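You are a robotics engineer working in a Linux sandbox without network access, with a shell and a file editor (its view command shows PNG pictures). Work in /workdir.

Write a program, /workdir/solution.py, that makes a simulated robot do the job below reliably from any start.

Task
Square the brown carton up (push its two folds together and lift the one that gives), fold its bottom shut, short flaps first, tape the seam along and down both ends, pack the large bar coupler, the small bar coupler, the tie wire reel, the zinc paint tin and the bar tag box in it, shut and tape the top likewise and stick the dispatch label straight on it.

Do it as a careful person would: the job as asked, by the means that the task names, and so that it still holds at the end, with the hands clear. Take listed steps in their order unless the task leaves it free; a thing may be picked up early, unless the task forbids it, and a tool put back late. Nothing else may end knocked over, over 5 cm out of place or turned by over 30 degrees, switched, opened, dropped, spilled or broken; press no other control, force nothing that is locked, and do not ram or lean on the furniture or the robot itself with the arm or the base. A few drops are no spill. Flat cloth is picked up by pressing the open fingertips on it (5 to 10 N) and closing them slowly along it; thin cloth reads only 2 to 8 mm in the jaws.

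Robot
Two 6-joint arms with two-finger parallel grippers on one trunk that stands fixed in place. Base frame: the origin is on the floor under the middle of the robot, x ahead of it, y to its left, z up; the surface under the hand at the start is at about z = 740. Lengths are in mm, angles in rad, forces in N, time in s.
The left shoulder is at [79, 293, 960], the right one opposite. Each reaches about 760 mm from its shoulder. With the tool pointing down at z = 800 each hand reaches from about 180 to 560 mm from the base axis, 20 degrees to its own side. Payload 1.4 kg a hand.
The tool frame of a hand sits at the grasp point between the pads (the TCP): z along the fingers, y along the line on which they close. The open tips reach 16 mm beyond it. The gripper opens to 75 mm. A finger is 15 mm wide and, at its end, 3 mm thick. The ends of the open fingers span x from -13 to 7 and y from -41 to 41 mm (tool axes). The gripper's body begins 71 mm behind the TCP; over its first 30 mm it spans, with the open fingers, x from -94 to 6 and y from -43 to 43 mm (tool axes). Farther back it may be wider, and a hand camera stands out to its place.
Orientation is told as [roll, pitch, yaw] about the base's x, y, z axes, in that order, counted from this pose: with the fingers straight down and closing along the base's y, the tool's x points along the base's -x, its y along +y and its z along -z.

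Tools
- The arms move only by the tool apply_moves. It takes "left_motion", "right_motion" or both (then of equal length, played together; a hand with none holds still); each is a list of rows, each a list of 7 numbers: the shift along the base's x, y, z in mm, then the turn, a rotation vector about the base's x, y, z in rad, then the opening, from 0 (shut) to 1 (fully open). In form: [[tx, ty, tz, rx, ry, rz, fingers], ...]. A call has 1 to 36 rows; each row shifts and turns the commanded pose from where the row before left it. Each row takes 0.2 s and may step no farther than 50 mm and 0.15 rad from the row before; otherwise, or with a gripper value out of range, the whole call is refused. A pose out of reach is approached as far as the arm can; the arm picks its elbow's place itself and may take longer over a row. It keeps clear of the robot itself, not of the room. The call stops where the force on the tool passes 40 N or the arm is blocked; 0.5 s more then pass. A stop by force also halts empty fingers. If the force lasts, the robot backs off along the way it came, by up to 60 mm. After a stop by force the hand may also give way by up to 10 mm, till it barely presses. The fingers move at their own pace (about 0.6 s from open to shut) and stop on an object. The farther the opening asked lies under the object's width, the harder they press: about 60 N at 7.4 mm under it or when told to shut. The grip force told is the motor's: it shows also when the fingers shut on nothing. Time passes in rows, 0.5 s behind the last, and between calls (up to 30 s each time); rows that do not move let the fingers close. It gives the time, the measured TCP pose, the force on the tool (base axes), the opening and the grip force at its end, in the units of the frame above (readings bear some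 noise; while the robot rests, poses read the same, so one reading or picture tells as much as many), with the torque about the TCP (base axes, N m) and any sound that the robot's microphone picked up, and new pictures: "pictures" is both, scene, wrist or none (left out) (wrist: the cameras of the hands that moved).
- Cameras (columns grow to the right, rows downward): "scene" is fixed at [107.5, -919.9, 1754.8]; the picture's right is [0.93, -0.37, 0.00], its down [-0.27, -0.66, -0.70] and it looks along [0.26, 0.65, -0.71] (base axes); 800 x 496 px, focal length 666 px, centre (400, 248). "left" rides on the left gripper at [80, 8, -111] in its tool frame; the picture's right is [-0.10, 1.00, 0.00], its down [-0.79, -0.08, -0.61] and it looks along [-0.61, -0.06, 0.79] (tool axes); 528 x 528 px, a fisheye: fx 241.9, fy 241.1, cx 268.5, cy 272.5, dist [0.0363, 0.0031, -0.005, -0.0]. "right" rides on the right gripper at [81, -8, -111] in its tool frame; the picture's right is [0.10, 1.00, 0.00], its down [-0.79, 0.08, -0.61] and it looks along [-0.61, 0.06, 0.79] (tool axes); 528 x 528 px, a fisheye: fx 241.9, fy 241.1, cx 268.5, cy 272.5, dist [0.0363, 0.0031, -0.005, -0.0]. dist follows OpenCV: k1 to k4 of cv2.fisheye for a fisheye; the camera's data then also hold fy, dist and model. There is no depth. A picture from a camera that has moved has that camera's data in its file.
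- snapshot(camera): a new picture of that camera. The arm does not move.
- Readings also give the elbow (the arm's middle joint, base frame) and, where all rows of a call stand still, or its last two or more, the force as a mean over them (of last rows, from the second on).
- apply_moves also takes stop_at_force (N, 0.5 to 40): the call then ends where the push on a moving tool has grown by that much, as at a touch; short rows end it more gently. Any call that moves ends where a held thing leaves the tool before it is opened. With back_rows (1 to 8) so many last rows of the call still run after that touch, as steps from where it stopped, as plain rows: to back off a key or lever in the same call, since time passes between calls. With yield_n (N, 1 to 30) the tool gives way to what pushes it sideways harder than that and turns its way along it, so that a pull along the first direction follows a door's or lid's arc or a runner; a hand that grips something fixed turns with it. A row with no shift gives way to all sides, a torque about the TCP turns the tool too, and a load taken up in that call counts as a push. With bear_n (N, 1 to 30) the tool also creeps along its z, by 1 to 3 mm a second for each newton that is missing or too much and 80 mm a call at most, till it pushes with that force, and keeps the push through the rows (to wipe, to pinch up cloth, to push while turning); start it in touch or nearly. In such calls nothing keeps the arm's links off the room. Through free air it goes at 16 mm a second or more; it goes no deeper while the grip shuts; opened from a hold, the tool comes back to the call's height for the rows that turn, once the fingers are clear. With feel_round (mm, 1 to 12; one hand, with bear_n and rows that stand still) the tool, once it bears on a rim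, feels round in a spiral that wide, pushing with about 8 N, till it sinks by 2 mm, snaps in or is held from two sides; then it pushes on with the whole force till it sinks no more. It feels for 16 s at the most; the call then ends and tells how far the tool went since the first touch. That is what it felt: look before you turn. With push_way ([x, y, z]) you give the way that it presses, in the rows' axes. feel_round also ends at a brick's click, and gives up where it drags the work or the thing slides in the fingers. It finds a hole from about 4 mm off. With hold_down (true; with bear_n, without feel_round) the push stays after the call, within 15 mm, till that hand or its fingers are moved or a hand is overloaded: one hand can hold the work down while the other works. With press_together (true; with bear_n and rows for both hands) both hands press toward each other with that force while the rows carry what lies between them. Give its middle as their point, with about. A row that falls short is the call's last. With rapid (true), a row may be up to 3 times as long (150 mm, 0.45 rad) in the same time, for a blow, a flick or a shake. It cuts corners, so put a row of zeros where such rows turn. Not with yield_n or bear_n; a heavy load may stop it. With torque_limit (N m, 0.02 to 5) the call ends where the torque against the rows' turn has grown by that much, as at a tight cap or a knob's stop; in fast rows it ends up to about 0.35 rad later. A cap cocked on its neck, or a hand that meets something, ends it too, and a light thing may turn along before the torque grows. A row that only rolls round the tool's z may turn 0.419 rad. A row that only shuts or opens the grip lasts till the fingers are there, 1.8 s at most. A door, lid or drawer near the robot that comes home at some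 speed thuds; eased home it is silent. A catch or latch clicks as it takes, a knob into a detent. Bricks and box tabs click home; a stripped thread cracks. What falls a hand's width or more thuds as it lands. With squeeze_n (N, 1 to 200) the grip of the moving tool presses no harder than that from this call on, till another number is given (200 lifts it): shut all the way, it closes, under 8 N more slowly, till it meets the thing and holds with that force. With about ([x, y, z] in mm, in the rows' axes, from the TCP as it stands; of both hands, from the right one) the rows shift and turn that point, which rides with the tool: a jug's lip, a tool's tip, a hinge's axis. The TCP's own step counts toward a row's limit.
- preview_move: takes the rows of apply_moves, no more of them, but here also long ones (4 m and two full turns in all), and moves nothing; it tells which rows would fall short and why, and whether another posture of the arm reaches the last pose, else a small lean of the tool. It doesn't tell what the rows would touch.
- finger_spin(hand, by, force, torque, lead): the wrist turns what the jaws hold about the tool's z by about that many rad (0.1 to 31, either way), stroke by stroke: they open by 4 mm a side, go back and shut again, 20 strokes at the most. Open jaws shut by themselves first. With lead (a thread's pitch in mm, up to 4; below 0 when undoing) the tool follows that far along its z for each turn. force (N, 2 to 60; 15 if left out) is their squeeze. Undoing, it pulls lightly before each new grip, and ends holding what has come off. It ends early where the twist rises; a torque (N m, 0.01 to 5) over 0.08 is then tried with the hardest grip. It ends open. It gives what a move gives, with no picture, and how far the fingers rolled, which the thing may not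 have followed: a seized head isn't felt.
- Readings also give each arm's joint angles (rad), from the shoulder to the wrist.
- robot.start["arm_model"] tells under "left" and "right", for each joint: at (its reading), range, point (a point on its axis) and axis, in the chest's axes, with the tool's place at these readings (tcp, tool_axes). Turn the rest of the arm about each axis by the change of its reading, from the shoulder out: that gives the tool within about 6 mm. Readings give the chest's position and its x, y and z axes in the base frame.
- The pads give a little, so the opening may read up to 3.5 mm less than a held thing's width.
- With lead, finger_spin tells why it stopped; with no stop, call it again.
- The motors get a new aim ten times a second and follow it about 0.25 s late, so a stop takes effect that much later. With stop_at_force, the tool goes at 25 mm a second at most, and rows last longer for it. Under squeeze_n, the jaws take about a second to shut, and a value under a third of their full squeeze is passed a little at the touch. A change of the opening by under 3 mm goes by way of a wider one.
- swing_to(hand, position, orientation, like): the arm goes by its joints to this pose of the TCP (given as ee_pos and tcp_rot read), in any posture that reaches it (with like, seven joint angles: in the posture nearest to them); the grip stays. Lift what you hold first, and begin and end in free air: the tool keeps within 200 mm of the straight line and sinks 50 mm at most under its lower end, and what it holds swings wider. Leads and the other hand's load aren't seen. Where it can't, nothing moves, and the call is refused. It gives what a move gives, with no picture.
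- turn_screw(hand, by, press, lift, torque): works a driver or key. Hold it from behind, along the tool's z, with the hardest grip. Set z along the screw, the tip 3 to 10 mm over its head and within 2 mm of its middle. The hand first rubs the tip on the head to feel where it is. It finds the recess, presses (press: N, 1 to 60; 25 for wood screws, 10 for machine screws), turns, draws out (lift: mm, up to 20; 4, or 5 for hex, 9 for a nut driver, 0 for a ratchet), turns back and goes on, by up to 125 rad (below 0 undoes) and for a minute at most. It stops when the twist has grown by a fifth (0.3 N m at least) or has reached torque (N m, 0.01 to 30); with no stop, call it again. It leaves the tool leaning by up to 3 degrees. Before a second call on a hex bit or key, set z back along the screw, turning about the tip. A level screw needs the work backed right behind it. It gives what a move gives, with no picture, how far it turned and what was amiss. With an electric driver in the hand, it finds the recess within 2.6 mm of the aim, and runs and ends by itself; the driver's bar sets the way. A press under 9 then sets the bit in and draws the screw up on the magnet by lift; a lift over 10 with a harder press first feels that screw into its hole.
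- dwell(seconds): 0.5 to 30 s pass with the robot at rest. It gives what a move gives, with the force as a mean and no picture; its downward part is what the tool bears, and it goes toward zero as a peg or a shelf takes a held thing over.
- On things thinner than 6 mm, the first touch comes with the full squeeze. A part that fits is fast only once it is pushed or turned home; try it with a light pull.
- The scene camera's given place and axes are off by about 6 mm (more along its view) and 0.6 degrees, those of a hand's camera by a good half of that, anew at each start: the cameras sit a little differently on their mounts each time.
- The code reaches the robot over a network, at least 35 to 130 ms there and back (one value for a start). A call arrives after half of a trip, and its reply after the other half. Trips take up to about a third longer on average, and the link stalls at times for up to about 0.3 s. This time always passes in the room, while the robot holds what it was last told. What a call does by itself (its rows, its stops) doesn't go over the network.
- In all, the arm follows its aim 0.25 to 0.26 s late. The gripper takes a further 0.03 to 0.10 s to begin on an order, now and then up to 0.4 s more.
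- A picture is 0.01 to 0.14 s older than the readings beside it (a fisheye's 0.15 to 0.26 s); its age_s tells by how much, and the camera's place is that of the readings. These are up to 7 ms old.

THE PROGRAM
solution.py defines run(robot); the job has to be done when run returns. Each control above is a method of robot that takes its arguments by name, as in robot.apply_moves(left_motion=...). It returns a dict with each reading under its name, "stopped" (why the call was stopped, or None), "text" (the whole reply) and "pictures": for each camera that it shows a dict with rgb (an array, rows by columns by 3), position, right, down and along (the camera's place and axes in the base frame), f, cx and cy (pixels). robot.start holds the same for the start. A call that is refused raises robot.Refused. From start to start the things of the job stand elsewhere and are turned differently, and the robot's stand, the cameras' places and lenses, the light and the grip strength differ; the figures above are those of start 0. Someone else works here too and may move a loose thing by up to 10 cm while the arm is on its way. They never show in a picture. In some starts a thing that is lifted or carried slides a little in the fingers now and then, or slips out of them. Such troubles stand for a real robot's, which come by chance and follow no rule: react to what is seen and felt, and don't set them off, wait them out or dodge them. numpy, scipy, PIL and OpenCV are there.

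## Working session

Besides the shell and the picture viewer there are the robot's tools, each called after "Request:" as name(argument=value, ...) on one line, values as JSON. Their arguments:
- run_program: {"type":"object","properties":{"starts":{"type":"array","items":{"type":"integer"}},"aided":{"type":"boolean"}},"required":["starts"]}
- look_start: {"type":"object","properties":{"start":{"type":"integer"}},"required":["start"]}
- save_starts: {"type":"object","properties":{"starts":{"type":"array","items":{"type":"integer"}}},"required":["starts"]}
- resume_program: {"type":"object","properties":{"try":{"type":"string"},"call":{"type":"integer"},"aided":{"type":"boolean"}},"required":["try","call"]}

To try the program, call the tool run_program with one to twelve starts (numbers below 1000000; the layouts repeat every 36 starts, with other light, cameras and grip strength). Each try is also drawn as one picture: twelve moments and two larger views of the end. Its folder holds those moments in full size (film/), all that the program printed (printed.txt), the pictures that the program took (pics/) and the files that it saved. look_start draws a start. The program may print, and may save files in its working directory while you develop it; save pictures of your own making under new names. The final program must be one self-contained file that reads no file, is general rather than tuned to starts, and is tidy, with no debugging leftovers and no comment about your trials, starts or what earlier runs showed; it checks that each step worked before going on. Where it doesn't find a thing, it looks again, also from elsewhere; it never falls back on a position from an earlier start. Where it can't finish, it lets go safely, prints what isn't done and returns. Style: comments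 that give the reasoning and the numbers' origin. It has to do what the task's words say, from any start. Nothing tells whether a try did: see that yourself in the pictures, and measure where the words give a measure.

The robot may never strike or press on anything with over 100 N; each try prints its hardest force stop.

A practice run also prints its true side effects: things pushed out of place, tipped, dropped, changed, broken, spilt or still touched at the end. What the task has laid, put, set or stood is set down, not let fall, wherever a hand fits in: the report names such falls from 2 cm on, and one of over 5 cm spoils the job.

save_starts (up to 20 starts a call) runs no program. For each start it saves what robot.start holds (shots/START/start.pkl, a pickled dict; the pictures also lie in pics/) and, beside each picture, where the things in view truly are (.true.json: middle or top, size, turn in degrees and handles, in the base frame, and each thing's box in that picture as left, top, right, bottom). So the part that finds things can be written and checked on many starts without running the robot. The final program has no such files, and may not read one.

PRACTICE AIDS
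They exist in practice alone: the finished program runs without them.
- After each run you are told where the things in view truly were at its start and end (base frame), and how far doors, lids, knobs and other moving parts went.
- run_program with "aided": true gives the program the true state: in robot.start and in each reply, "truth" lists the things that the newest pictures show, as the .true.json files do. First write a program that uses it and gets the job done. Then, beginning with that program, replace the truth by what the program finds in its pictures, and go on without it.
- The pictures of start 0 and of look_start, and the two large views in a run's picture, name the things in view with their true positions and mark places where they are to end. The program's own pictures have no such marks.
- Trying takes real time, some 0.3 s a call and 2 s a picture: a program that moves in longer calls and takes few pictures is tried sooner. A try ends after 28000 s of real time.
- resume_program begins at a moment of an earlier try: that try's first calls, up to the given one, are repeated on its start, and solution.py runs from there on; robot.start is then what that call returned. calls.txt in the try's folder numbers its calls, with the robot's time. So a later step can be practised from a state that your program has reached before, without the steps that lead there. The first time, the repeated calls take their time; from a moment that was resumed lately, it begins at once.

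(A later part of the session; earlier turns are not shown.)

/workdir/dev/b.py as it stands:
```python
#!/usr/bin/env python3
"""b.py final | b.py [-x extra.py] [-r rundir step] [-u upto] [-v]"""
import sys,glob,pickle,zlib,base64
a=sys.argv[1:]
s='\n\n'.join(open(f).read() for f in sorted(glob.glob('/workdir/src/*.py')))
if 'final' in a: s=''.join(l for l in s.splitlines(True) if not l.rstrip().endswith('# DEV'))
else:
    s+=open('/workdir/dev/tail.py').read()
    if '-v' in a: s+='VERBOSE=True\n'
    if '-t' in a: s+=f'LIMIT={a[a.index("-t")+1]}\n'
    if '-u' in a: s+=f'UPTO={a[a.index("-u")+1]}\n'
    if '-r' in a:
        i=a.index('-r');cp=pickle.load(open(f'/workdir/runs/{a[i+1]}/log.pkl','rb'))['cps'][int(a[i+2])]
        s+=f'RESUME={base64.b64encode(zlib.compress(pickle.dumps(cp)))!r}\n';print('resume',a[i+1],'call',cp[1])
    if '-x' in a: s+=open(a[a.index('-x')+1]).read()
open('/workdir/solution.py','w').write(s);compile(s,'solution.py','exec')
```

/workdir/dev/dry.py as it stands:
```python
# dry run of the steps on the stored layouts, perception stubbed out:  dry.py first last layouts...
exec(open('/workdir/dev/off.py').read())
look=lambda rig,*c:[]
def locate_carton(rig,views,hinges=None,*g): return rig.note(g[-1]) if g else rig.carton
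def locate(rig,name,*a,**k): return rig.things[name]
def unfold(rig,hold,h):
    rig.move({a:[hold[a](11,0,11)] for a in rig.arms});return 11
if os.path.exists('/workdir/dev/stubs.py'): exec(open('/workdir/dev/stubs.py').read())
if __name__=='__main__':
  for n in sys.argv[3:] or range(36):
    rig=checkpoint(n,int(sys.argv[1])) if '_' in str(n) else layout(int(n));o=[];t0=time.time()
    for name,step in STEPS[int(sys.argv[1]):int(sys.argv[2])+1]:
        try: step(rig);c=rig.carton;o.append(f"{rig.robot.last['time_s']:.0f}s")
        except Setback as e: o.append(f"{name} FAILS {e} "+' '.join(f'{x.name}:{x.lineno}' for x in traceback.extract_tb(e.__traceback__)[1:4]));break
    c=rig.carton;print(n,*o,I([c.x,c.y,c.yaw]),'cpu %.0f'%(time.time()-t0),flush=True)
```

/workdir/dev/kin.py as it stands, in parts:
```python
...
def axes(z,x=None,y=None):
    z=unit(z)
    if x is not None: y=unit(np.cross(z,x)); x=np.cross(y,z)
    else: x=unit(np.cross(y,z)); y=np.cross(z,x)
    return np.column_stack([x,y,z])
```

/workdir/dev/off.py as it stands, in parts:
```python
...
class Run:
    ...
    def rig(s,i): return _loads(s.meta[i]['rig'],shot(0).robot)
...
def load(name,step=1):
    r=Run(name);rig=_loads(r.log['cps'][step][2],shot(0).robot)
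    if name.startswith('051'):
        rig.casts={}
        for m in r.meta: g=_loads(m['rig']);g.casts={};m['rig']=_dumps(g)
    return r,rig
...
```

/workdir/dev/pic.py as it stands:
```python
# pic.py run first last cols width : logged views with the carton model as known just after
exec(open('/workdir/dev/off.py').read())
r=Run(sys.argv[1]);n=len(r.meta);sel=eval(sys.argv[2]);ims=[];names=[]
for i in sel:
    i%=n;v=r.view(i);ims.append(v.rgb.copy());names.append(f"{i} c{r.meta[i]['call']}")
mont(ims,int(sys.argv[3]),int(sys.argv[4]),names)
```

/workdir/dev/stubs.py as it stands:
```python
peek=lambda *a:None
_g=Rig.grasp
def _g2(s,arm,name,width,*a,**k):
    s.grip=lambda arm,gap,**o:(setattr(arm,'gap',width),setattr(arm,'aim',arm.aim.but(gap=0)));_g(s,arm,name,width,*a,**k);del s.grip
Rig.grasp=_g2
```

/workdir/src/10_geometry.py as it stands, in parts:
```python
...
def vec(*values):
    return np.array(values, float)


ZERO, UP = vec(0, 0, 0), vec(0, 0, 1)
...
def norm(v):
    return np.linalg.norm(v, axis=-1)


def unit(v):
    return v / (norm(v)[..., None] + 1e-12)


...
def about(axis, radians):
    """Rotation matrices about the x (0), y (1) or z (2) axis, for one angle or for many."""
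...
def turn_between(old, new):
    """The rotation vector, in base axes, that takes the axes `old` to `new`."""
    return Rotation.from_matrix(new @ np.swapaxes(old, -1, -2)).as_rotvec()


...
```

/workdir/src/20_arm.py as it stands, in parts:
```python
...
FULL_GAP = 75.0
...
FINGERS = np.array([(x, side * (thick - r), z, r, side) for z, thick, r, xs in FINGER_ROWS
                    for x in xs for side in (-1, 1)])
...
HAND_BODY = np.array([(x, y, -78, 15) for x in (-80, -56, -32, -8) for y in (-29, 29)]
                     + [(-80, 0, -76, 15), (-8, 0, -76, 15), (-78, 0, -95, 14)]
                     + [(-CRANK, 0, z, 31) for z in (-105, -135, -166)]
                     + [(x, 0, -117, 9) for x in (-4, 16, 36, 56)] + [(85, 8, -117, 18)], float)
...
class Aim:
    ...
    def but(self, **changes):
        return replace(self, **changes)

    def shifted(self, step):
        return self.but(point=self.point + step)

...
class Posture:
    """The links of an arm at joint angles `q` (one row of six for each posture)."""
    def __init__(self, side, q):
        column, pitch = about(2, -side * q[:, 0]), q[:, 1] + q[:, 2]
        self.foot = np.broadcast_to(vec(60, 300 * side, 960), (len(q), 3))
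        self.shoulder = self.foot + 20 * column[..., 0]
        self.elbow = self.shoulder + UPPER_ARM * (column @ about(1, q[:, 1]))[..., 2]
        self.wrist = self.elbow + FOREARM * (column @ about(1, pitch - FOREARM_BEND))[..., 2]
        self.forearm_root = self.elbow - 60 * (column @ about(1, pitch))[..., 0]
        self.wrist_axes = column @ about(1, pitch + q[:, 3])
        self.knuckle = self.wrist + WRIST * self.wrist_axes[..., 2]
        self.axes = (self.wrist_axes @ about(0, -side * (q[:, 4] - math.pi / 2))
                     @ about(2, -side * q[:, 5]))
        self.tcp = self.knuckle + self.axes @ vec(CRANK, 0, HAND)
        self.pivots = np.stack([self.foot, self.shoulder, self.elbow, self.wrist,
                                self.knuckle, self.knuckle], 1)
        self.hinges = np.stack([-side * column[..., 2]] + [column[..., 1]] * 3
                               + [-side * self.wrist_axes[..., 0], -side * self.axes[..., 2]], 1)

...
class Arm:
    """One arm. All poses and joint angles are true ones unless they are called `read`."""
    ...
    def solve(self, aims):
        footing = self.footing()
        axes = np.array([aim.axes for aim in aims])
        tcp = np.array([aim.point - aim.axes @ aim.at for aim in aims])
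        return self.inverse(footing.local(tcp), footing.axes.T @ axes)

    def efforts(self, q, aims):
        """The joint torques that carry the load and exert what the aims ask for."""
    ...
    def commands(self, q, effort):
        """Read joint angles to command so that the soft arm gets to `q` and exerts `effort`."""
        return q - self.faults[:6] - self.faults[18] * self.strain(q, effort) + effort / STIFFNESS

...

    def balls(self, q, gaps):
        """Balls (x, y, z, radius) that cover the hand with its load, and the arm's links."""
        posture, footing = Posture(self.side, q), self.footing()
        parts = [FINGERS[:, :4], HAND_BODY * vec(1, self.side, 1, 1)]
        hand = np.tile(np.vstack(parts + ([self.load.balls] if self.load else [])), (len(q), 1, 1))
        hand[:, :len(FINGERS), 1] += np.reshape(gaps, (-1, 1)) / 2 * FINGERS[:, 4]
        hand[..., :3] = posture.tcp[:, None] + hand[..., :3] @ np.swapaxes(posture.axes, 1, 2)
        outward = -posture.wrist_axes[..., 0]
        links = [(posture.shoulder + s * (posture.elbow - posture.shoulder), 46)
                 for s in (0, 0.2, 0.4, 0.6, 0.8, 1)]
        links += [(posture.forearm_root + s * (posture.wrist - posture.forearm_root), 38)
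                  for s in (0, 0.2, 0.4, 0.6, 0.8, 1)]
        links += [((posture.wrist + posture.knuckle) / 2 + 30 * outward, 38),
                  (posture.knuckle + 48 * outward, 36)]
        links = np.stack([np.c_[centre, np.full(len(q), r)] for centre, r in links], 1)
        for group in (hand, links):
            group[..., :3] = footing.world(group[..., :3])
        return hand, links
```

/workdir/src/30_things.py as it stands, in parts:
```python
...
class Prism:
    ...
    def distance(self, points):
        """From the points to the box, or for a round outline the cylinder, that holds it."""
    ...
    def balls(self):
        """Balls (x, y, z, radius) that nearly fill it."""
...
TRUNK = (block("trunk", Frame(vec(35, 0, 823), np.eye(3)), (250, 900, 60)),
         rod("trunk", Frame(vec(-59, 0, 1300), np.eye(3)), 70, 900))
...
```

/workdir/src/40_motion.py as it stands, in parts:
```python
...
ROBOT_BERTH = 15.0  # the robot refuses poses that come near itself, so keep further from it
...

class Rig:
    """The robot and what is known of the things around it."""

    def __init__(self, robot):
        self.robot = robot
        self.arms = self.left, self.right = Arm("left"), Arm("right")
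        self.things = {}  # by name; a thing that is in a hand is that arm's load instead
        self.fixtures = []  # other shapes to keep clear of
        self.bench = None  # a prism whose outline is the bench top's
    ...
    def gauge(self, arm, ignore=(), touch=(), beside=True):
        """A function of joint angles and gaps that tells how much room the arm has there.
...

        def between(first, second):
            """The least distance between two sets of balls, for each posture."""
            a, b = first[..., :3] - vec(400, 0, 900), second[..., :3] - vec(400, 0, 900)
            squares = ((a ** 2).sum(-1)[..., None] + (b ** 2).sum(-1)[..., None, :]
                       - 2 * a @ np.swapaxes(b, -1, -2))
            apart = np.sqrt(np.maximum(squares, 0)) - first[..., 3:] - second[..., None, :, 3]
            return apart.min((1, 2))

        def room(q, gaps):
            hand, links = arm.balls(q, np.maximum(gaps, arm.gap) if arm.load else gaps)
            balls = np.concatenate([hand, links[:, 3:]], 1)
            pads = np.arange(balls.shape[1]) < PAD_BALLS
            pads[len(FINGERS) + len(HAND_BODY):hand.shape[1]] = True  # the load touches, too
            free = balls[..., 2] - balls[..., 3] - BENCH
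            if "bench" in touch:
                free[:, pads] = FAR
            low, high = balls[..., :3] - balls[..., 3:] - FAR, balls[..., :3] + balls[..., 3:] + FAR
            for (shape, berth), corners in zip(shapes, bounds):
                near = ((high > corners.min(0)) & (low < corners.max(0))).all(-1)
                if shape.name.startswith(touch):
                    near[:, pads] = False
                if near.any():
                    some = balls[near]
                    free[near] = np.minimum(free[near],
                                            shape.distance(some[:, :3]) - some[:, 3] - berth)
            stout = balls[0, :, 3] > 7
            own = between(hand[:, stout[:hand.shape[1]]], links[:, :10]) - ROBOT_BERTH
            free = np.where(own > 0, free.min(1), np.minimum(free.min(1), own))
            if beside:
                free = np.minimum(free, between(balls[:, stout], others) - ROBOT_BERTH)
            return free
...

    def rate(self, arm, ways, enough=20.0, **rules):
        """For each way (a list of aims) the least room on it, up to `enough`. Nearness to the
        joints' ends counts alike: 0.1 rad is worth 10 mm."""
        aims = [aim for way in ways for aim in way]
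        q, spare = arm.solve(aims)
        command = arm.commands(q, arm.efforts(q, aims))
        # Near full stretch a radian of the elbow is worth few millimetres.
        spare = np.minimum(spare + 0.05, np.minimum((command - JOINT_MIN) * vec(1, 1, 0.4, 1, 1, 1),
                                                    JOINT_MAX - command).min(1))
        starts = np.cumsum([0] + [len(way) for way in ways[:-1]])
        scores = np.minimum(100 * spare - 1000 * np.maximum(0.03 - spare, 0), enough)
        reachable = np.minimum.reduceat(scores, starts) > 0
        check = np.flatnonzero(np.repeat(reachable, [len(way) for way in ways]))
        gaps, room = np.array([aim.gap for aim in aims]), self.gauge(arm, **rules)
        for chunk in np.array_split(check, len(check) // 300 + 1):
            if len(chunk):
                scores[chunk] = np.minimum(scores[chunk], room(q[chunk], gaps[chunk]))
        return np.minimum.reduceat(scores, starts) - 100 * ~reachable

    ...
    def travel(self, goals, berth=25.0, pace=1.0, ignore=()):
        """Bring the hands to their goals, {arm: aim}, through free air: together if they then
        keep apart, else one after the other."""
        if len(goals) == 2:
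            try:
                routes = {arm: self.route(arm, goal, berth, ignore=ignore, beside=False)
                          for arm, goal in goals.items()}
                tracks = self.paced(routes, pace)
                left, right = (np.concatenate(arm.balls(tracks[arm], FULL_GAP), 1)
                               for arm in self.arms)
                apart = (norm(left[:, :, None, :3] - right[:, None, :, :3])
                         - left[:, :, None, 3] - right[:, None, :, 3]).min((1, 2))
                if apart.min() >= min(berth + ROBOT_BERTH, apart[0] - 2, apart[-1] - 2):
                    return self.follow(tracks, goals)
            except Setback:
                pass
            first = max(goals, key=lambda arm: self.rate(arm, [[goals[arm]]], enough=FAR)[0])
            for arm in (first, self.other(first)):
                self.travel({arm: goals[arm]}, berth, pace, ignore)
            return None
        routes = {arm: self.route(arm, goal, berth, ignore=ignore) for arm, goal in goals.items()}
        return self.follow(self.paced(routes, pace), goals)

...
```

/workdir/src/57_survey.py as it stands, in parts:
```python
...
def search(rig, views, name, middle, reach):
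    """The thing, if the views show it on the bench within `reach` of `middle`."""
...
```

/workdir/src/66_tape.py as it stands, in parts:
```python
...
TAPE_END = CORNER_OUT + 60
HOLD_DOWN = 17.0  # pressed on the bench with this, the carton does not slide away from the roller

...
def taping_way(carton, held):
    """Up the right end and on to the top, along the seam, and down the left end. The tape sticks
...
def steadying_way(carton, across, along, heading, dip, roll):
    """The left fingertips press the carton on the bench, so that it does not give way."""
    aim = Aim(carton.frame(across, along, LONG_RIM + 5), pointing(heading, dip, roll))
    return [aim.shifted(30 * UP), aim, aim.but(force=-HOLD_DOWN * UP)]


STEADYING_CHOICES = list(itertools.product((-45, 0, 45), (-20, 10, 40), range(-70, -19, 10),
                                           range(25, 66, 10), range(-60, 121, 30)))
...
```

Request:
resume_program(try="058_start2", call=103, aided=true)

```text
start 2: the program ran to its end; ended at 236 s after 36 calls; force stops 0; side effects: wk carton back bottom is still touched; wk carton front bottom is still touched; wk gun is still touched; picture: runs/061_start2/film.png
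truly, at the start (base frame, mm): brown carton middle [410.0, -145.0, 742.0], turned -90.0 degrees; large bar coupler middle [311.0, 214.0, 756.0], turned -173.0 degrees; brown carton inside top [365.0, -145.0, 828.0], turned -90.0 degrees; small bar coupler middle [423.0, 61.0, 753.0], turned 125.0 degrees; tie wire reel middle [285.0, 31.0, 755.0], turned -175.0 degrees; zinc paint tin middle [405.0, 250.0, 760.0], turned 73.0 degrees; bar tag box middle [418.0, 147.0, 755.0], turned -172.0 degrees; dispatch label middle [555.0, 70.0, 815.0], turned -90.0 degrees; brown carton left bottom flap middle [320.0, -110.0, 749.0], turned to 0.0 degrees (shut 90.0, open 0.0); brown carton front bottom flap middle [316.0, -145.0, 742.0], turned to 0.0 degrees (shut 90.0, open 0.0); brown carton left wall middle [410.0, -110.0, 749.0], turned to 2.0 degrees (shut 90.0, open 0.0); brown carton left top flap middle [500.0, -110.0, 749.0], turned to 0.0 degrees (shut 90.0, open 0.0); brown carton back bottom flap middle [316.0, -315.0, 752.0], turned to 0.0 degrees (shut 90.0, open 0.0); brown carton front top flap middle [504.0, -145.0, 742.0], turned to 0.0 degrees (shut 90.0, open 0.0); brown carton back wall middle [410.0, -315.0, 752.0], turned to 178.0 degrees (shut 90.0, open 0.0); brown carton back top flap middle [504.0, -315.0, 752.0], turned to 0.0 degrees (shut 90.0, open 0.0)
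truly, at the end (base frame, mm): brown carton middle [328.0, -153.0, 876.0], turned -89.0 degrees; large bar coupler middle [311.0, 214.0, 756.0], turned -173.0 degrees; brown carton inside top [415.0, -151.0, 921.0], turned -89.0 degrees; small bar coupler middle [423.0, 61.0, 753.0], turned 125.0 degrees; tie wire reel middle [285.0, 31.0, 755.0], turned -175.0 degrees; zinc paint tin middle [405.0, 250.0, 760.0], turned 73.0 degrees; bar tag box middle [418.0, 147.0, 755.0], turned -172.0 degrees; dispatch label middle [555.0, 70.0, 815.0], turned -90.0 degrees; brown carton front bottom flap middle [371.0, -152.0, 927.0], turned to 90.2 degrees (shut 90.0, open 0.0); brown carton back bottom flap middle [459.0, -156.0, 927.0], turned to 90.3 degrees (shut 90.0, open 0.0); brown carton left bottom flap middle [412.0, -75.0, 923.0], turned to 90.2 degrees (shut 90.0, open 0.0); red tape gun middle [419.0, 97.0, 957.0], turned -89.0 degrees; brown carton right bottom flap middle [418.0, -233.0, 923.0], turned to 90.4 degrees (shut 90.0, open 0.0); brown carton back wall middle [502.0, -155.0, 876.0], turned to 92.2 degrees (shut 90.0, open 0.0); brown carton left wall middle [413.0, -32.0, 876.0], turned to 87.8 degrees (shut 90.0, open 0.0); brown carton right wall middle [418.0, -276.0, 876.0], turned to 87.8 degrees (shut 90.0, open 0.0)
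truly, parts that move: brown carton left bottom flap turns from 90 (shut) to 0 (open) degrees: 0 at the start, 0 to 90.2 on the way, 90.2 at the end; brown carton front bottom flap turns from 90 (shut) to 0 (open) degrees: 0 at the start, 0 to 90.3 on the way, 90.2 at the end; brown carton left wall turns from 90 (shut) to 0 (open) degrees: 2 at the start, 2 to 87.8 on the way, 87.8 at the end; brown carton left top flap turns from 90 (shut) to 0 (open) degrees: 0 at the start, 0 to 0 on the way, 0 at the end; brown carton back bottom flap turns from 90 (shut) to 0 (open) degrees: 0 at the start, 0 to 90.3 on the way, 90.3 at the end; brown carton front top flap turns from 90 (shut) to 0 (open) degrees: 0 at the start, 0 to 1.2 on the way, 1.2 at the end; brown carton back wall turns from 90 (shut) to 0 (open) degrees: 178 at the start, 92.2 to 178 on the way, 92.2 at the end; brown carton back top flap turns from 90 (shut) to 0 (open) degrees: 0 at the start, 0 to 0 on the way, 0 at the end
```

```bash
cd /workdir && dev/o
```

```text
# 061_start2
== 4 tape call 103 t 166.9 pics 0 cpu 1 wall 0
  search tape gun 0.57 0.81 123 [-2.8  2.4  1.5]
  gun 14
 106 fetch_gun r at 466,-559,804 lag -2,-1,0 0,0,-0 F 0,0,-1 gap 75.0
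 107 settle r at 467,-558,801 lag -1,1,-3 0,0,-0 F -2,2,-1 gap 75.0
 108 settle r at 468,-561,803 lag -1,-2,-1 -0,0,-0 F -2,1,0 gap 75.0
 109 fetch_gun r at 479,-577,772 lag -2,1,3 0,0,-0 F -2,2,0 gap 48.1
  grasp tape gun 21.8 of 20
      truth [329.0, -153.0, 876.0] -89.0 90 bbf=41 fbf=42 lbf=90 rbf=90? btf=0? ftf=1 ltf=0 rtf=-0? bw=92 lw=88 rw=88?
 112 fetch_gun r at 482,-578,814 lag 1,-0,-0 -0,-0,1 F -0,-0,-5 gap 21.8
      truth [329.0, -153.0, 876.0] -89.0 90 bbf=41 fbf=42 lbf=90 rbf=90? btf=0? ftf=1 ltf=0 rtf=-0? bw=92 lw=88 rw=88?
  match 0.86 0.94 294 [ 417.2 -152.6    0.8   89.2   90.    90.    41.9   40.7] [-1.9 -4.6 -1.2 -0.4]
  shut (30, 40)
      truth [329.0, -153.0, 876.0] -89.0 90 bbf=41 fbf=42 lbf=90 rbf=90 btf=0? ftf=1? ltf=0 rtf=-0? bw=92 lw=88 rw=88
 119 tape l at 416,-123,1019 lag -1,-0,-3 0,0,0 F 1,-1,0 gap 75.0
 120 settle l at 417,-123,1021 lag -0,-0,-1 0,0,-0 F 1,-1,0 gap 75.0
 121 tape l at 413,-121,930 lag -3,2,-4 1,1,0 F 1,-1,19 gap 38.0
      truth [328.0, -153.0, 876.0] -89.0 90 bbf=90 fbf=90 lbf=90 rbf=90 btf=0? ftf=1? ltf=0 rtf=-0? bw=92 lw=88 rw=88
  steady (0, 10, -70, 65, 90)
 123 roll r at 415,-285,862 lag -4,3,-1 0,1,0 F -0,-5,-5 gap 21.8
 123 roll l at 412,-126,931 lag -5,-3,-3 -0,1,-1 F 0,1,16 gap 38.0
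      truth [328.0, -153.0, 876.0] -89.0 90 bbf=90 fbf=90 lbf=90 rbf=90 btf=0? ftf=1? ltf=0 rtf=-0? bw=92 lw=88 rw=88
   ** 125  {'heard': 'rip, rip'}
 125 roll r at 417,-286,917 lag -2,2,-1 0,0,0 F -0,-5,-5 gap 21.8
 125 roll l at 412,-126,931 lag -5,-4,-3 -0,1,-1 F -0,1,16 gap 38.0
      truth [328.0, -153.0, 876.0] -89.0 90 bbf=90 fbf=90 lbf=90 rbf=90 btf=0? ftf=1? ltf=0 rtf=-0? bw=92 lw=88 rw=88
   ** 127  {'heard': 'rip'}
 127 roll r at 418,-259,941 lag -1,6,1 1,0,1 F -1,-1,1 gap 21.8
 127 roll l at 413,-124,931 lag -4,-2,-3 -0,1,-0 F -0,0,16 gap 38.0
      truth [328.0, -153.0, 876.0] -89.0 90 bbf=90 fbf=90 lbf=90 rbf=90 btf=0? ftf=1? ltf=0 rtf=-0? bw=92 lw=88 rw=88?
   ** 129  {'heard': 'rip'}
 129 roll r at 418,-210,942 lag -1,2,1 0,-0,0 F 1,-1,2 gap 21.8
 129 roll l at 413,-124,932 lag -4,-2,-2 -0,1,-0 F 1,-1,16 gap 38.0
      truth [328.0, -153.0, 876.0] -89.0 90 bbf=90 fbf=90 lbf=90 rbf=90 btf=0? ftf=1? ltf=0 rtf=-0? bw=92 lw=88 rw=88?
 131 tape l at 415,-121,994 lag -2,1,-0 0,0,-0 F -2,3,-2 gap 38.0
   ** 132  {'heard': 'rip'}
   ** 133  {'heard': 'rip, rip, rip, rip'}
 133 tape r at 416,-54,940 lag 1,1,-1 0,-0,1 F -2,-3,2 gap 21.8
      truth [328.0, -153.0, 876.0] -89.0 90 bbf=90 fbf=90 lbf=90 rbf=90 btf=0? ftf=1? ltf=0 rtf=-0? bw=92 lw=88 rw=88
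   ** 136  {'left hand out of reach, approached as far as the arm can': 'row 11 (row 11: the arm would meet the other arm; short by 4.0 mm and 0.017 rad)'}
SETBACK left hand out of reach, approached as far as the arm can: row 11 (row 11: the arm would meet the other arm; short by 4.0 mm and 0.017 rad) ['tape:1974', '_move2:2037', 'move:712', '_play2:2030
 136  l at 409,-141,923 lag 0,0,0 0,0,0 F 1,-1,12 gap 0.0
 136  r at 435,128,935 lag 0,0,0 0,0,0 F 0,-2,0 gap 21.8
      truth [328.0, -153.0, 876.0] -89.0 90 bbf=90 fbf=90 lbf=90 rbf=90 btf=0? ftf=1? ltf=0? rtf=-0? bw=92 lw=88 rw=88
08:01
```

```bash
cd /workdir && python3 dev/pic.py 061_start2 "[-6,-5,-4,-3,-2,-1]" 3 520
```

```text
(no output)
```

View /workdir/tmp/a.png

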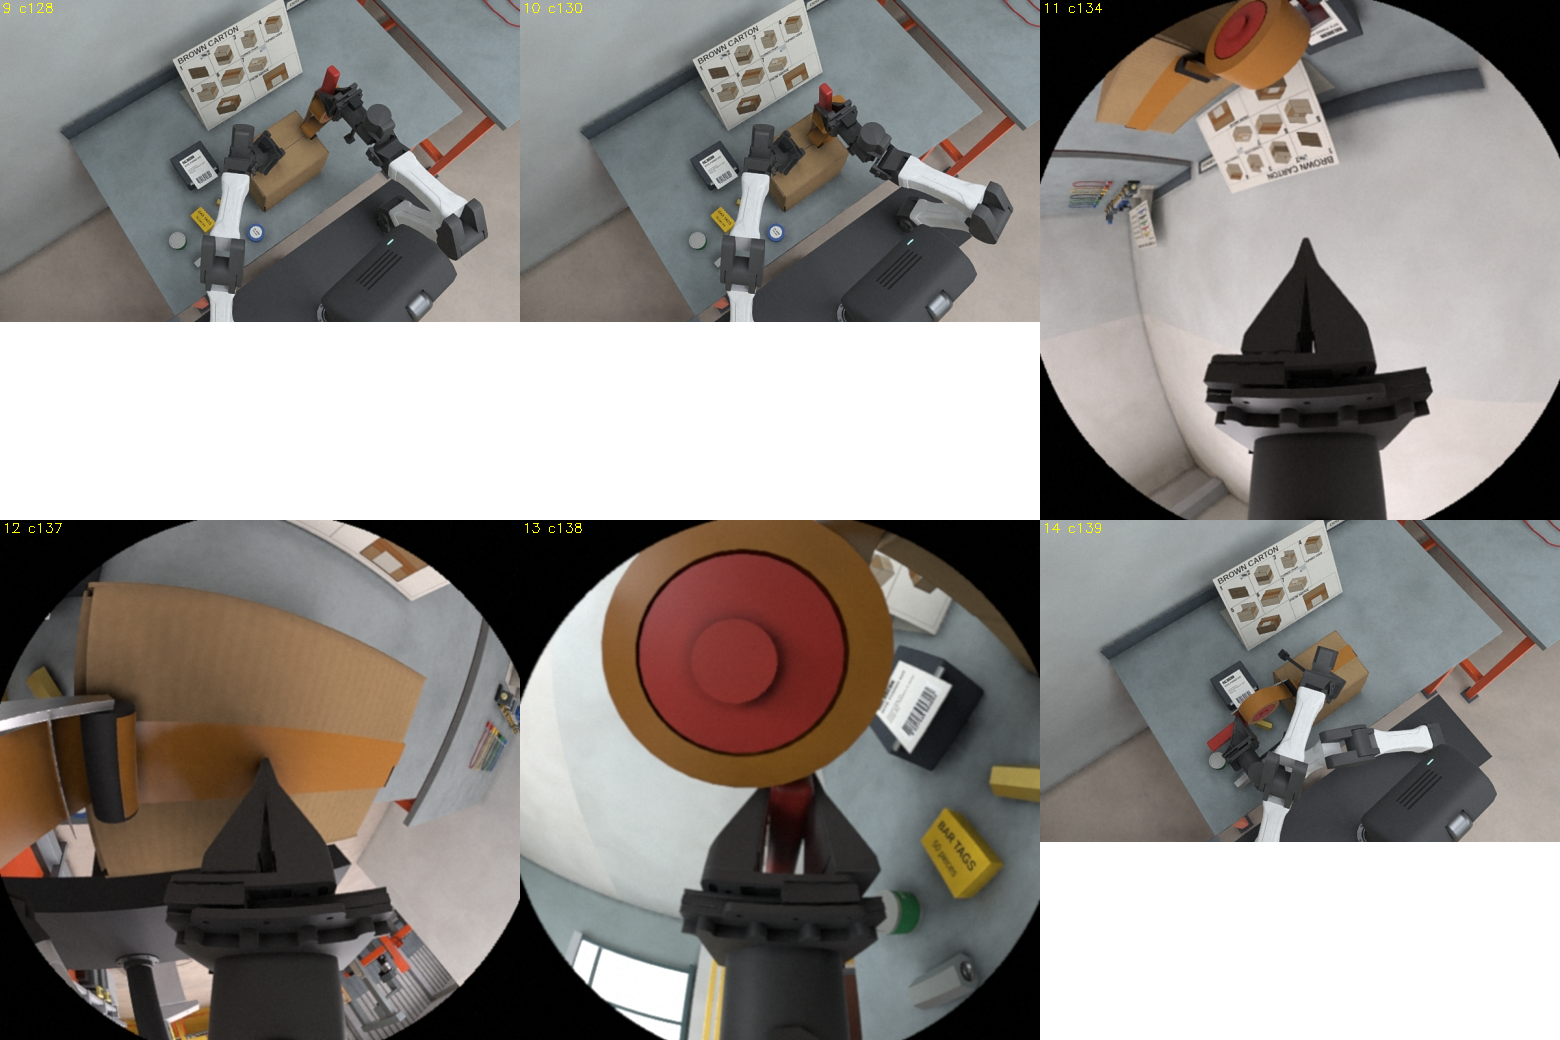

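```bash
cd /workdir && cat > tmp/t.py <<'E'
exec(open('/workdir/dev/off.py').read())
r=Run('061_start2');rig=r.rig(11);L,R=rig.arms;c=rig.carton
def cb(arm,aims):
    q=arm.solve(aims)[0];cmd=arm.commands(q,arm.efforts(q,aims));f=arm.faults;arm.faults=f*0;b=np.concatenate(arm.balls(cmd,0),1);arm.faults=f;return b
def tb(arm,aims): return np.concatenate(arm.balls(arm.solve(aims)[0],0),1)
def d(a,b):
    m=norm(a[:,None,:3]-b[None,:,:3])-a[:,None,3]-b[None,:,3];i,j=np.unravel_index(m.argmin(),m.shape);return round(m.min()),i-len(a),j-len(b)
w=steadying_way(c,0,10,-70,65,90)
ld=R.load;rb=cb(R,[R.aim])[0];n=len(FINGERS)+len(HAND_BODY);rb=np.r_[rb[:n],rb[-14:]]
for F in (0,6,9,12,14,17): print(F,d(cb(L,[w[1].but(force=-F*UP)])[0],rb),d(tb(L,[w[1]])[0],tb(R,[R.aim])[0]))
print(np.degrees(L.faults[:6]),np.degrees(R.faults[:6]))
first,middle,last=taping_way(c,R.load.frame)
rs=[middle[-1],last[0],last[4],last[-4],last[-3],last[-1]]
rb=cb(R,rs);rb=np.concatenate([rb[:,:n],rb[:,-14:]],1);rt=tb(R,rs)
out=[]
for ch in itertools.product((-60,-30,0,30,60),(-20,10,40,70),range(-80,-9,10),range(15,76,10),range(-60,121,30)):
    a=steadying_way(c,*ch)[1].but(force=-15*UP)
    q,sp=L.solve([a])
    if sp[0]<0.05: continue
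    b=cb(L,[a])[0];t=tb(L,[a])[0]
    out.append((min(d(b,x)[0] for x in rb),min(d(t,x)[0] for x in rt),ch))
out.sort(key=lambda o:-min(o[0],o[1]+10))
for o in out[:15]: print(o,rig.rate(L,[steadying_way(c,*o[2])],touch=('carton',),beside=False))
E
python3 tmp/t.py
```

```text
0 (42, np.int64(-5), np.int64(-8)) (40, np.int64(-35), np.int64(-15))
6 (36, np.int64(-5), np.int64(-8)) (40, np.int64(-35), np.int64(-15))
9 (34, np.int64(-5), np.int64(-8)) (40, np.int64(-35), np.int64(-15))
12 (31, np.int64(-6), np.int64(-8)) (40, np.int64(-35), np.int64(-15))
14 (29, np.int64(-6), np.int64(-7)) (40, np.int64(-35), np.int64(-15))
17 (24, np.int64(-6), np.int64(-7)) (40, np.int64(-35), np.int64(-15))
[-0.1  0.9  0.   1.7 -1.2 -0.9] [ 0.1 -0.5  1.  -1.4  0.  -3.7]
(46, 35, (0, 10, -50, 55, -30)) [20.]
(47, 35, (30, 10, -30, 55, -60)) [20.]
(45, 34, (0, 10, -40, 55, -60)) [20.]
(52, 32, (-30, 10, -70, 55, -60)) [20.]
(42, 38, (-30, 10, -60, 55, -30)) [20.]
(55, 32, (0, 10, -50, 55, -60)) [20.]
(47, 32, (30, 10, -40, 55, -60)) [20.]
(41, 34, (-30, 10, -60, 55, -60)) [20.]
(41, 33, (30, 10, -70, 55, 60)) [20.]
(41, 35, (60, -20, -40, 45, -60)) [15.4]
(41, 30, (-60, 40, -30, 75, -60)) [16.]
(42, 30, (-30, -20, -70, 45, -60)) [15.4]
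(40, 37, (0, -20, -60, 45, -30)) [15.4]
(47, 30, (30, -20, -50, 45, -60)) [15.4]
(40, 39, (30, -20, -50, 45, -30)) [15.4]
```

```bash
cd /workdir && cat > tmp/mk.py <<'E'
# make a resume blob from a logged view:  mk.py run view step
import sys,pickle
run,i,step=sys.argv[1],int(sys.argv[2]),int(sys.argv[3])
p=f'/workdir/runs/{run}/log.pkl';L=pickle.load(open(p,'rb'));m=L['views'][i]
import os;os.makedirs(f'/workdir/tmp/cp',exist_ok=True)
pickle.dump(dict(cps={step:(step,m['call'],m['rig'],m['truth'])}),open('/workdir/tmp/cp/log.pkl','wb'));print(m['call'])
E
cp tmp/mk.py dev/mk.py; python3 dev/mk.py 061_start2 11 4
cat > tmp/x.py <<'E'
def HOOK(rig,i):
    L,R=rig.arms;c=rig.carton;rng=np.random.default_rng(1);D=[]
    def rows(arm,qs):
        p=Posture(arm.side,np.vstack([arm.sent,qs]));return np.c_[np.diff(p.tcp,axis=0),turn_between(p.axes[:-1],p.axes[1:]),np.zeros(len(qs))].tolist()
    first,middle,last=taping_way(c,R.load.frame)
    for k in range(260):
        ch=rng.uniform((-60,-40,-80,15,-70),(60,70,-10,75,110))
        a=steadying_way(c,*ch)[1];aims=[a.shifted(h*UP) for h in np.r_[200,np.linspace(120,-120,35)]]
        q,sp=L.solve(aims)
        if sp.min()<0.1: continue
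        ra=last[rng.integers(len(last))].shifted(rng.uniform(-1,1,3)*(30,30,0)+rng.uniform(0,20)*UP);qr=R.solve([ra])[0];qr=np.repeat(R.commands(qr,R.efforts(qr,[ra])),36,0)
        try: o=rig.robot._r.preview_move(left_motion=rows(L,q),right_motion=rows(R,qr))
        except Exception as e: print(e);continue
        D.append((q,qr,o['text']))
        if len(D)<4: print(o['text'][:600])
    pickle.dump(D,open('prev.pkl','wb'));raise RuntimeError('end')
E
python3 dev/b.py -r ../tmp/cp 4 -x tmp/x.py
```

```text
134
resume ../tmp/cp call 134
```

Request:
resume_program(try="061_start2", call=134, aided=true)

```text
start 2: the program ran to its end; ended at 240 s after 105 calls; force stops 0; side effects: wk gun is still touched; picture: runs/062_start2/film.png
truly, at the start (base frame, mm): brown carton middle [410.0, -145.0, 742.0], turned -90.0 degrees; large bar coupler middle [311.0, 214.0, 756.0], turned -173.0 degrees; brown carton inside top [365.0, -145.0, 828.0], turned -90.0 degrees; small bar coupler middle [423.0, 61.0, 753.0], turned 125.0 degrees; tie wire reel middle [285.0, 31.0, 755.0], turned -175.0 degrees; zinc paint tin middle [405.0, 250.0, 760.0], turned 73.0 degrees; bar tag box middle [418.0, 147.0, 755.0], turned -172.0 degrees; dispatch label middle [555.0, 70.0, 815.0], turned -90.0 degrees; brown carton left bottom flap middle [320.0, -110.0, 749.0], turned to 0.0 degrees (shut 90.0, open 0.0); brown carton front bottom flap middle [316.0, -145.0, 742.0], turned to 0.0 degrees (shut 90.0, open 0.0); brown carton left wall middle [410.0, -110.0, 749.0], turned to 2.0 degrees (shut 90.0, open 0.0); brown carton left top flap middle [500.0, -110.0, 749.0], turned to 0.0 degrees (shut 90.0, open 0.0); brown carton back bottom flap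 middle [316.0, -315.0, 752.0], turned to 0.0 degrees (shut 90.0, open 0.0); brown carton front top flap middle [504.0, -145.0, 742.0], turned to 0.0 degrees (shut 90.0, open 0.0); brown carton back wall middle [410.0, -315.0, 752.0], turned to 178.0 degrees (shut 90.0, open 0.0); brown carton back top flap middle [504.0, -315.0, 752.0], turned to 0.0 degrees (shut 90.0, open 0.0)
truly, at the end (base frame, mm): brown carton middle [328.0, -153.0, 876.0], turned -89.0 degrees; large bar coupler middle [311.0, 214.0, 756.0], turned -173.0 degrees; brown carton inside top [415.0, -151.0, 921.0], turned -89.0 degrees; small bar coupler middle [423.0, 61.0, 753.0], turned 125.0 degrees; tie wire reel middle [285.0, 31.0, 755.0], turned -175.0 degrees; zinc paint tin middle [405.0, 250.0, 760.0], turned 73.0 degrees; bar tag box middle [418.0, 147.0, 755.0], turned -172.0 degrees; dispatch label middle [555.0, 70.0, 815.0], turned -90.0 degrees; red tape gun middle [420.0, 97.0, 957.0], turned -89.0 degrees; brown carton left wall middle [412.0, -32.0, 876.0], turned to 87.8 degrees (shut 90.0, open 0.0); brown carton left bottom flap middle [412.0, -75.0, 923.0], turned to 90.2 degrees (shut 90.0, open 0.0); brown carton left top flap middle [412.0, -32.0, 787.0], turned to 0.0 degrees (shut 90.0, open 0.0); label feeder middle [581.0, 70.0, 777.0], turned -90.0 degrees; brown carton front bottom flap middle [371.0, -152.0, 927.0], turned to 90.2 degrees (shut 90.0, open 0.0); brown carton back bottom flap middle [459.0, -156.0, 927.0], turned to 90.2 degrees (shut 90.0, open 0.0); brown carton back wall middle [502.0, -155.0, 876.0], turned to 92.2 degrees (shut 90.0, open 0.0)
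truly, parts that move: brown carton left bottom flap turns from 90 (shut) to 0 (open) degrees: 0 at the start, 0 to 90.2 on the way, 90.2 at the end; brown carton front bottom flap turns from 90 (shut) to 0 (open) degrees: 0 at the start, 0 to 90.3 on the way, 90.2 at the end; brown carton left wall turns from 90 (shut) to 0 (open) degrees: 2 at the start, 2 to 87.8 on the way, 87.8 at the end; brown carton left top flap turns from 90 (shut) to 0 (open) degrees: 0 at the start, 0 to 0 on the way, 0 at the end; brown carton back bottom flap turns from 90 (shut) to 0 (open) degrees: 0 at the start, 0 to 90.3 on the way, 90.2 at the end; brown carton front top flap turns from 90 (shut) to 0 (open) degrees: 0 at the start, 0 to 1.2 on the way, 1.2 at the end; brown carton back wall turns from 90 (shut) to 0 (open) degrees: 178 at the start, 92.2 to 178 on the way, 92.2 at the end; brown carton back top flap turns from 90 (shut) to 0 (open) degrees: 0 at the start, 0 to 0 on the way, 0 at the end
```

```bash
cd /workdir && dev/o; head -5 runs/061_start2/calls.txt; tail -3 runs/061_start2/calls.txt
```

```text
# 062_start2
== 4 tape call 134 t 228.1 pics 0 cpu 1 wall 0
left hand would fall short: row 11, 12, 13, 14, 15, 16, 17, 18, 19, 20, 21, 22, 23, 24, 25, 26, 27, 28, 29, 30, 31, 32, 33, 34, 35, 36 (row 11: the arm would meet the other arm; short by 6.0 mm and 0.
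left hand would fall short: row 2, 3, 4, 5, 6, 7, 8, 9, 10, 11, 12, 13, 14, 15, 16, 17, 18, 19, 20, 21, 22, 23, 24, 25, 26, 27, 28, 29, 30, 31, 32, 33, 34, 35, 36 (row 2: the arm would meet the other 
left hand would fall short: row 6, 7, 8, 9, 10, 11, 12, 13, 14, 15, 16, 17, 18, 19, 20, 21, 22, 23, 24, 25, 26, 27, 28, 29, 30, 31, 32, 33, 34, 35, 36 (row 6: the arm would meet the other arm; short b
Traceback (most recent call last):
  File "solution.py", line 2062, in run
    if HOOK: HOOK(rig,i)
             ~~~~^^^^^^^
  File "solution.py", line 2085, in HOOK
    pickle.dump(D,open('prev.pkl','wb'));raise RuntimeError('end')
                                         ^^^^^^^^^^^^^^^^^^^^^^^^^
RuntimeError: end
08:06
1 0.1 s snapshot
2 0.2 s snapshot
3 0.4 s snapshot
4 4.2 s apply_moves
5 4.3 s snapshot
137 235.3 s snapshot
138 235.5 s snapshot
139 235.6 s snapshot
```

```bash
cd /workdir && cat > tmp/t.py <<'E'
exec(open('/workdir/dev/off.py').read())
import re
D=pickle.load(open('runs/062_start2/prev.pkl','rb'));L,R=Arm('left'),Arm('right');L.faults*=0;R.faults*=0
from collections import Counter
print(Counter(re.sub(r'[\d.,]+ ?','',t)[:200] for _,_,t in D).most_common(6))
X=[]
def seg(a,b,n=15): return np.linspace(a,b,n)
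def parts(side,q):
    p=Posture(side,q[None]);ax=p.axes[0]
    return dict(u=seg(p.shoulder[0],p.elbow[0]),f=seg(p.elbow[0],p.wrist[0]),w=seg(p.wrist[0],p.knuckle[0]),h=seg(p.knuckle[0],p.knuckle[0]+ax[:,2]*90),t=seg(p.tcp[0]-60*ax[:,2],p.tcp[0]),c=seg(p.tcp[0]+ax@vec(80,8*side,-111),p.tcp[0]+ax@vec(80,8*side,-111)))
for q,qr,t in D:
    m=re.search(r'left hand would fall short: row (\d+)[^(]*\(row \d+: the arm would meet the other',t)
    if not m or 'right hand would fall short: row 1,' in t: continue
    k=int(m.group(1))-1
    if k<2: continue
    a=np.concatenate(L.balls(q[k:k+1],0),1)[0];b=np.concatenate(R.balls(qr[:1],0),1)[0]
    mm=norm(a[:,None,:3]-b[None,:,:3])-a[:,None,3]-b[None,:,3];i,j=np.unravel_index(mm.argmin(),mm.shape)
    A,B=parts(1,q[k]),parts(-1,qr[0]);ds=sorted((round(norm(A[x][:,None]-B[y]).min()),x+y) for x in A for y in B)
    X.append((round(mm.min()),int(i-len(a)),int(j-len(b)),ds[:3]))
for x in sorted(X)[::2]: print(*x)
E
python3 tmp/t.py
```

```text
[('left hand would fall short: row (row : the arm would meet the other arm; short by mm and rad; no clear posture reaches the last pose from here)', 47), ('left hand would fall short: row (row : the arm would meet the other arm; short by mm and rad; no clear posture reaches the last pose from here; it does with the tool turned by [-] rad about the base a', 39), ('left hand would fall short: row (row : the arm would meet the other arm; short by mm and rad; no clear posture reaches the last pose from here; it does with the tool turned by [--] rad about the base ', 12), ('every row is in reach', 3), ('left hand would fall short: row (row : the arm would meet the other arm; short by mm and rad; another posture of the arm reaches the last pose)', 2), ('left hand would fall short: row (row : the arm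 would meet the other arm; short by mm and rad; no clear posture reaches the last pose from here; it does with the tool turned by [] rad about the base ax', 2)]
-6 -4 -8 [(98, 'wf'), (98, 'wu'), (102, 'ff')]
-1 -4 -8 [(102, 'wf'), (102, 'wu'), (103, 'hf')]
1 -3 -15 [(51, 'wc'), (58, 'fc'), (70, 'hc')]
1 -3 -8 [(114, 'cc'), (118, 'wf'), (118, 'wu')]
2 -4 -8 [(111, 'wf'), (111, 'wu'), (115, 'hf')]
3 -3 -15 [(56, 'fc'), (56, 'wc'), (89, 'hc')]
3 -3 -15 [(62, 'fc'), (62, 'wc'), (93, 'ff')]
4 -3 -15 [(54, 'wc'), (59, 'fc'), (73, 'hc')]
5 -3 -15 [(62, 'fc'), (62, 'wc'), (90, 'ff')]
5 -3 -15 [(64, 'fc'), (64, 'wc'), (101, 'ff')]
8 -5 -6 [(71, 'fc'), (76, 'wc'), (77, 'ff')]
8 -3 -8 [(94, 'hf'), (94, 'hu'), (94, 'wf')]
9 -4 -8 [(120, 'wf'), (120, 'wu'), (125, 'hf')]
10 -3 -26 [(72, 'ft'), (72, 'wt'), (73, 'fc')]
11 -3 -8 [(113, 'cc'), (125, 'wf'), (125, 'wu')]
13 -4 -15 [(64, 'fc'), (89, 'wc'), (92, 'ff')]
13 -3 -8 [(130, 'wf'), (130, 'wu'), (135, 'ff')]
16 -3 -8 [(83, 'cf'), (90, 'cc'), (120, 'hf')]
21 -4 -8 [(138, 'ff'), (141, 'fu'), (144, 'wf')]
22 -12 -2 [(77, 'fc'), (97, 'ff'), (102, 'wc')]
22 -3 -8 [(116, 'cc'), (138, 'wf'), (138, 'wu')]
26 -15 -15 [(71, 'cc'), (145, 'cf'), (145, 'wf')]
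31 -33 -9 [(130, 'hf'), (130, 'hu'), (142, 'wf')]
33 -4 -7 [(112, 'cc'), (139, 'ff'), (148, 'wf')]
34 -4 -7 [(136, 'ff'), (146, 'wf'), (164, 'fu')]
35 -3 -8 [(141, 'wf'), (143, 'hf'), (148, 'wu')]
36 -4 -7 [(141, 'cc'), (142, 'ff'), (148, 'wf')]
37 -3 -7 [(131, 'cc'), (147, 'wf'), (148, 'ct')]
38 -3 -7 [(139, 'cu'), (140, 'cf'), (148, 'wf')]
39 -3 -7 [(142, 'wf'), (143, 'hf'), (155, 'ff')]
40 -3 -7 [(89, 'cc'), (147, 'wf'), (150, 'ff')]
40 -3 -7 [(147, 'ff'), (147, 'wf'), (155, 'cf')]
42 -3 -7 [(121, 'tc'), (128, 'cc'), (135, 'hf')]
43 -3 -7 [(139, 'cc'), (151, 'cf'), (154, 'ff')]
```

```bash
cd /workdir && cat >> tmp/t.py <<'E'
from scipy.optimize import least_squares
S=[]
for q,qr,t in D:
    m=re.search(r'left hand would fall short: row (\d+)[^(]*\(row \d+: the arm would meet the other',t)
    if not m or 'right hand would fall short: row 1,' in t: continue
    k=int(m.group(1))-1
    if k<2: continue
    S.append(((q[k]+q[k-1])/2,qr[0]))
QL,QR=np.array([s[0] for s in S]),np.array([s[1] for s in S])
def B(arm,q,x):
    p=Posture(arm.side,q);b=np.concatenate(arm.balls(q,0),1)
    u=unit(p.wrist-p.forearm_root);v=unit(p.forearm_root-p.elbow);w=np.cross(u,v)
    e=[np.c_[p.elbow+u*a+v*c,np.full(len(q),r)] for a,c,r in x.reshape(-1,3)]
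    return np.concatenate([b,np.stack(e,1)],1)
def f(x):
    a,b=B(L,QL,x),B(R,QR,x);return (norm(a[:,:,None,:3]-b[:,None,:,:3])-a[:,:,None,3]-b[:,None,:,3]).min((1,2))-5
print('----')
for x0 in ([60,70,70],[100,60,80],[70,100,50],[120,30,110]):
    r=least_squares(f,x0,loss='soft_l1',f_scale=4);print(r.x,np.sort(f(r.x)+5).round()[::3])
E
python3 tmp/t.py | sed -n '/----/,$p'
```

```text
----
[44.  94.2 47.8] [-3. -1.  0.  2.  2.  3.  4.  4.  4.  5.  5.  5.  6.  7.  7.  8.  8.  8.  9. 10. 11. 13. 32.]
[47.4 80.4 58.1] [-9. -1.  0.  1.  2.  2.  3.  4.  4.  5.  5.  5.  6.  6.  7.  7.  8.  8.  8.  9. 10. 11. 32.]
[43.2 97.6 45.4] [-3. -1.  0.  2.  2.  3.  4.  4.  4.  5.  5.  5.  6.  6.  7.  8.  8.  8.  9. 10. 11. 13. 32.]
[ 86.3  -3.2 -48.6] [-3.  3.  4.  5.  6.  8.  8. 10. 11. 13. 14. 16. 22. 23. 27. 34. 36. 37. 39. 40. 42. 43. 45.]
```

```bash
cd /workdir && python3 - <<'E'
s=open('src/20_arm.py').read()
s=s.replace('''    def balls(self, q, gaps):
        """Balls (x, y, z, radius) that cover the hand with its load, and the arm's links."""
        posture, footing = Posture(self.side, q), self.footing()
        parts = [FINGERS[:, :4], HAND_BODY * vec(1, self.side, 1, 1)]
        hand = np.tile(np.vstack(parts + ([self.load.balls] if self.load else [])), (len(q), 1, 1))
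''','''    def told_balls(self, aims):
        """The arm as the robot checks it against itself: at its commands, and without a load."""
        q = self.solve(aims)[0]
        ideal = Arm(self.name)
        balls = np.concatenate(ideal.balls(self.commands(q, self.efforts(q, aims)), self.gap), 1)
        return balls[:, balls[0, :, 3] > 12]

    def balls(self, q, gaps):
        """Balls (x, y, z, radius) that cover the hand with its load, and the arm's links."""
        posture, footing = Posture(self.side, q), self.footing()
        parts = [FINGERS[:, :4], HAND_BODY * vec(1, self.side, 1, 1)]
        hand = np.tile(np.vstack(parts + ([self.load.balls] if self.load else [])), (len(q), 1, 1))
''')
s=s.replace('''                  (posture.knuckle + 48 * outward, 36)]''','''                  (posture.knuckle + 48 * outward, 36), (posture.lead_loop, 46)]''')
s=s.replace('''        self.wrist_axes = column @''','''        self.lead_loop = self.elbow + column @ about(1, pitch) @ vec(-96, 0, 44)
        self.wrist_axes = column @''')
open('src/20_arm.py','w').write(s)
s=open('src/40_motion.py').read()
old=s[s.index('        def between(first, second):'):s.index('        def room(q, gaps):')]
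s=s.replace(old,'')
s=s.replace('''class Rig:''','''def between(first, second):
    """The least distance between two sets of balls, for each posture."""
    a, b = first[..., :3] - vec(400, 0, 900), second[..., :3] - vec(400, 0, 900)
    squares = ((a ** 2).sum(-1)[..., None] + (b ** 2).sum(-1)[..., None, :]
               - 2 * a @ np.swapaxes(b, -1, -2))
    return (np.sqrt(np.maximum(squares, 0)) - first[..., 3:] - second[..., None, :, 3]).min((1, 2))


class Rig:''')
s=s.replace('''    def rate(self, arm, ways, enough=20.0, **rules):''','''    def rate(self, arm, ways, enough=20.0, beside=True, **rules):''')
s=s.replace('''        gaps, room = np.array([aim.gap for aim in aims]), self.gauge(arm, **rules)
        for chunk in np.array_split(check, len(check) // 300 + 1):
            if len(chunk):
                scores[chunk] = np.minimum(scores[chunk], room(q[chunk], gaps[chunk]))
''','''        gaps, room = np.array([aim.gap for aim in aims]), self.gauge(arm, beside=beside, **rules)
        other = self.other(arm)
        others = [other.told_balls([other.aim] if beside is True else beside)] if beside else []
        for chunk in filter(len, np.array_split(check, len(check) // 300 + 1)):
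            told = arm.told_balls([aims[i] for i in chunk])
            own = ([between(told, np.vstack(balls)) for balls in others]
                   + [(shape.distance(told[..., :3]) - told[..., 3]).min(1) for shape in TRUNK])
            scores[chunk] = np.min([scores[chunk], room(q[chunk], gaps[chunk]),
                                    np.min(own, 0) - ROBOT_BERTH], 0)
''')
s=s.replace('''                left, right = (np.concatenate(arm.balls(tracks[arm], FULL_GAP), 1)
                               for arm in self.arms)
                apart = (norm(left[:, :, None, :3] - right[:, None, :, :3])
                         - left[:, :, None, 3] - right[:, None, :, 3]).min((1, 2))
''','''                apart = between(*(np.concatenate(arm.balls(tracks[arm], FULL_GAP), 1)
                                  for arm in self.arms))
''')
open('src/40_motion.py','w').write(s)
s=open('src/66_tape.py').read()
s=s.replace("HOLD_DOWN = 17.0","HOLD_DOWN = 16.0").replace("(-45, 0, 45), (-20, 10, 40)","(-30, 0, 30), (-20, 10, 40)")
open('src/66_tape.py','w').write(s)
E
python3 dev/dry.py 1 4 2 && python3 dev/b.py -v -r 058_start2 4
```

```text
  carry dict_values([(70, 70, 15, -60), (70, 60, 15, -180)])
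  short dict_values([(100, 30, 82), (65, 30, 15)])
  long far (0,)
  long near (0,)
  gun 12
  grasp tape gun 20.0 of 20
  shut (30, 40)
  steady (-30, 40, -40, 65, -60)
2 24s 40s 93s tape FAILS the roller has left its way tape:144 roll:119 430,-155,5 cpu 5
resume 058_start2 call 103
```

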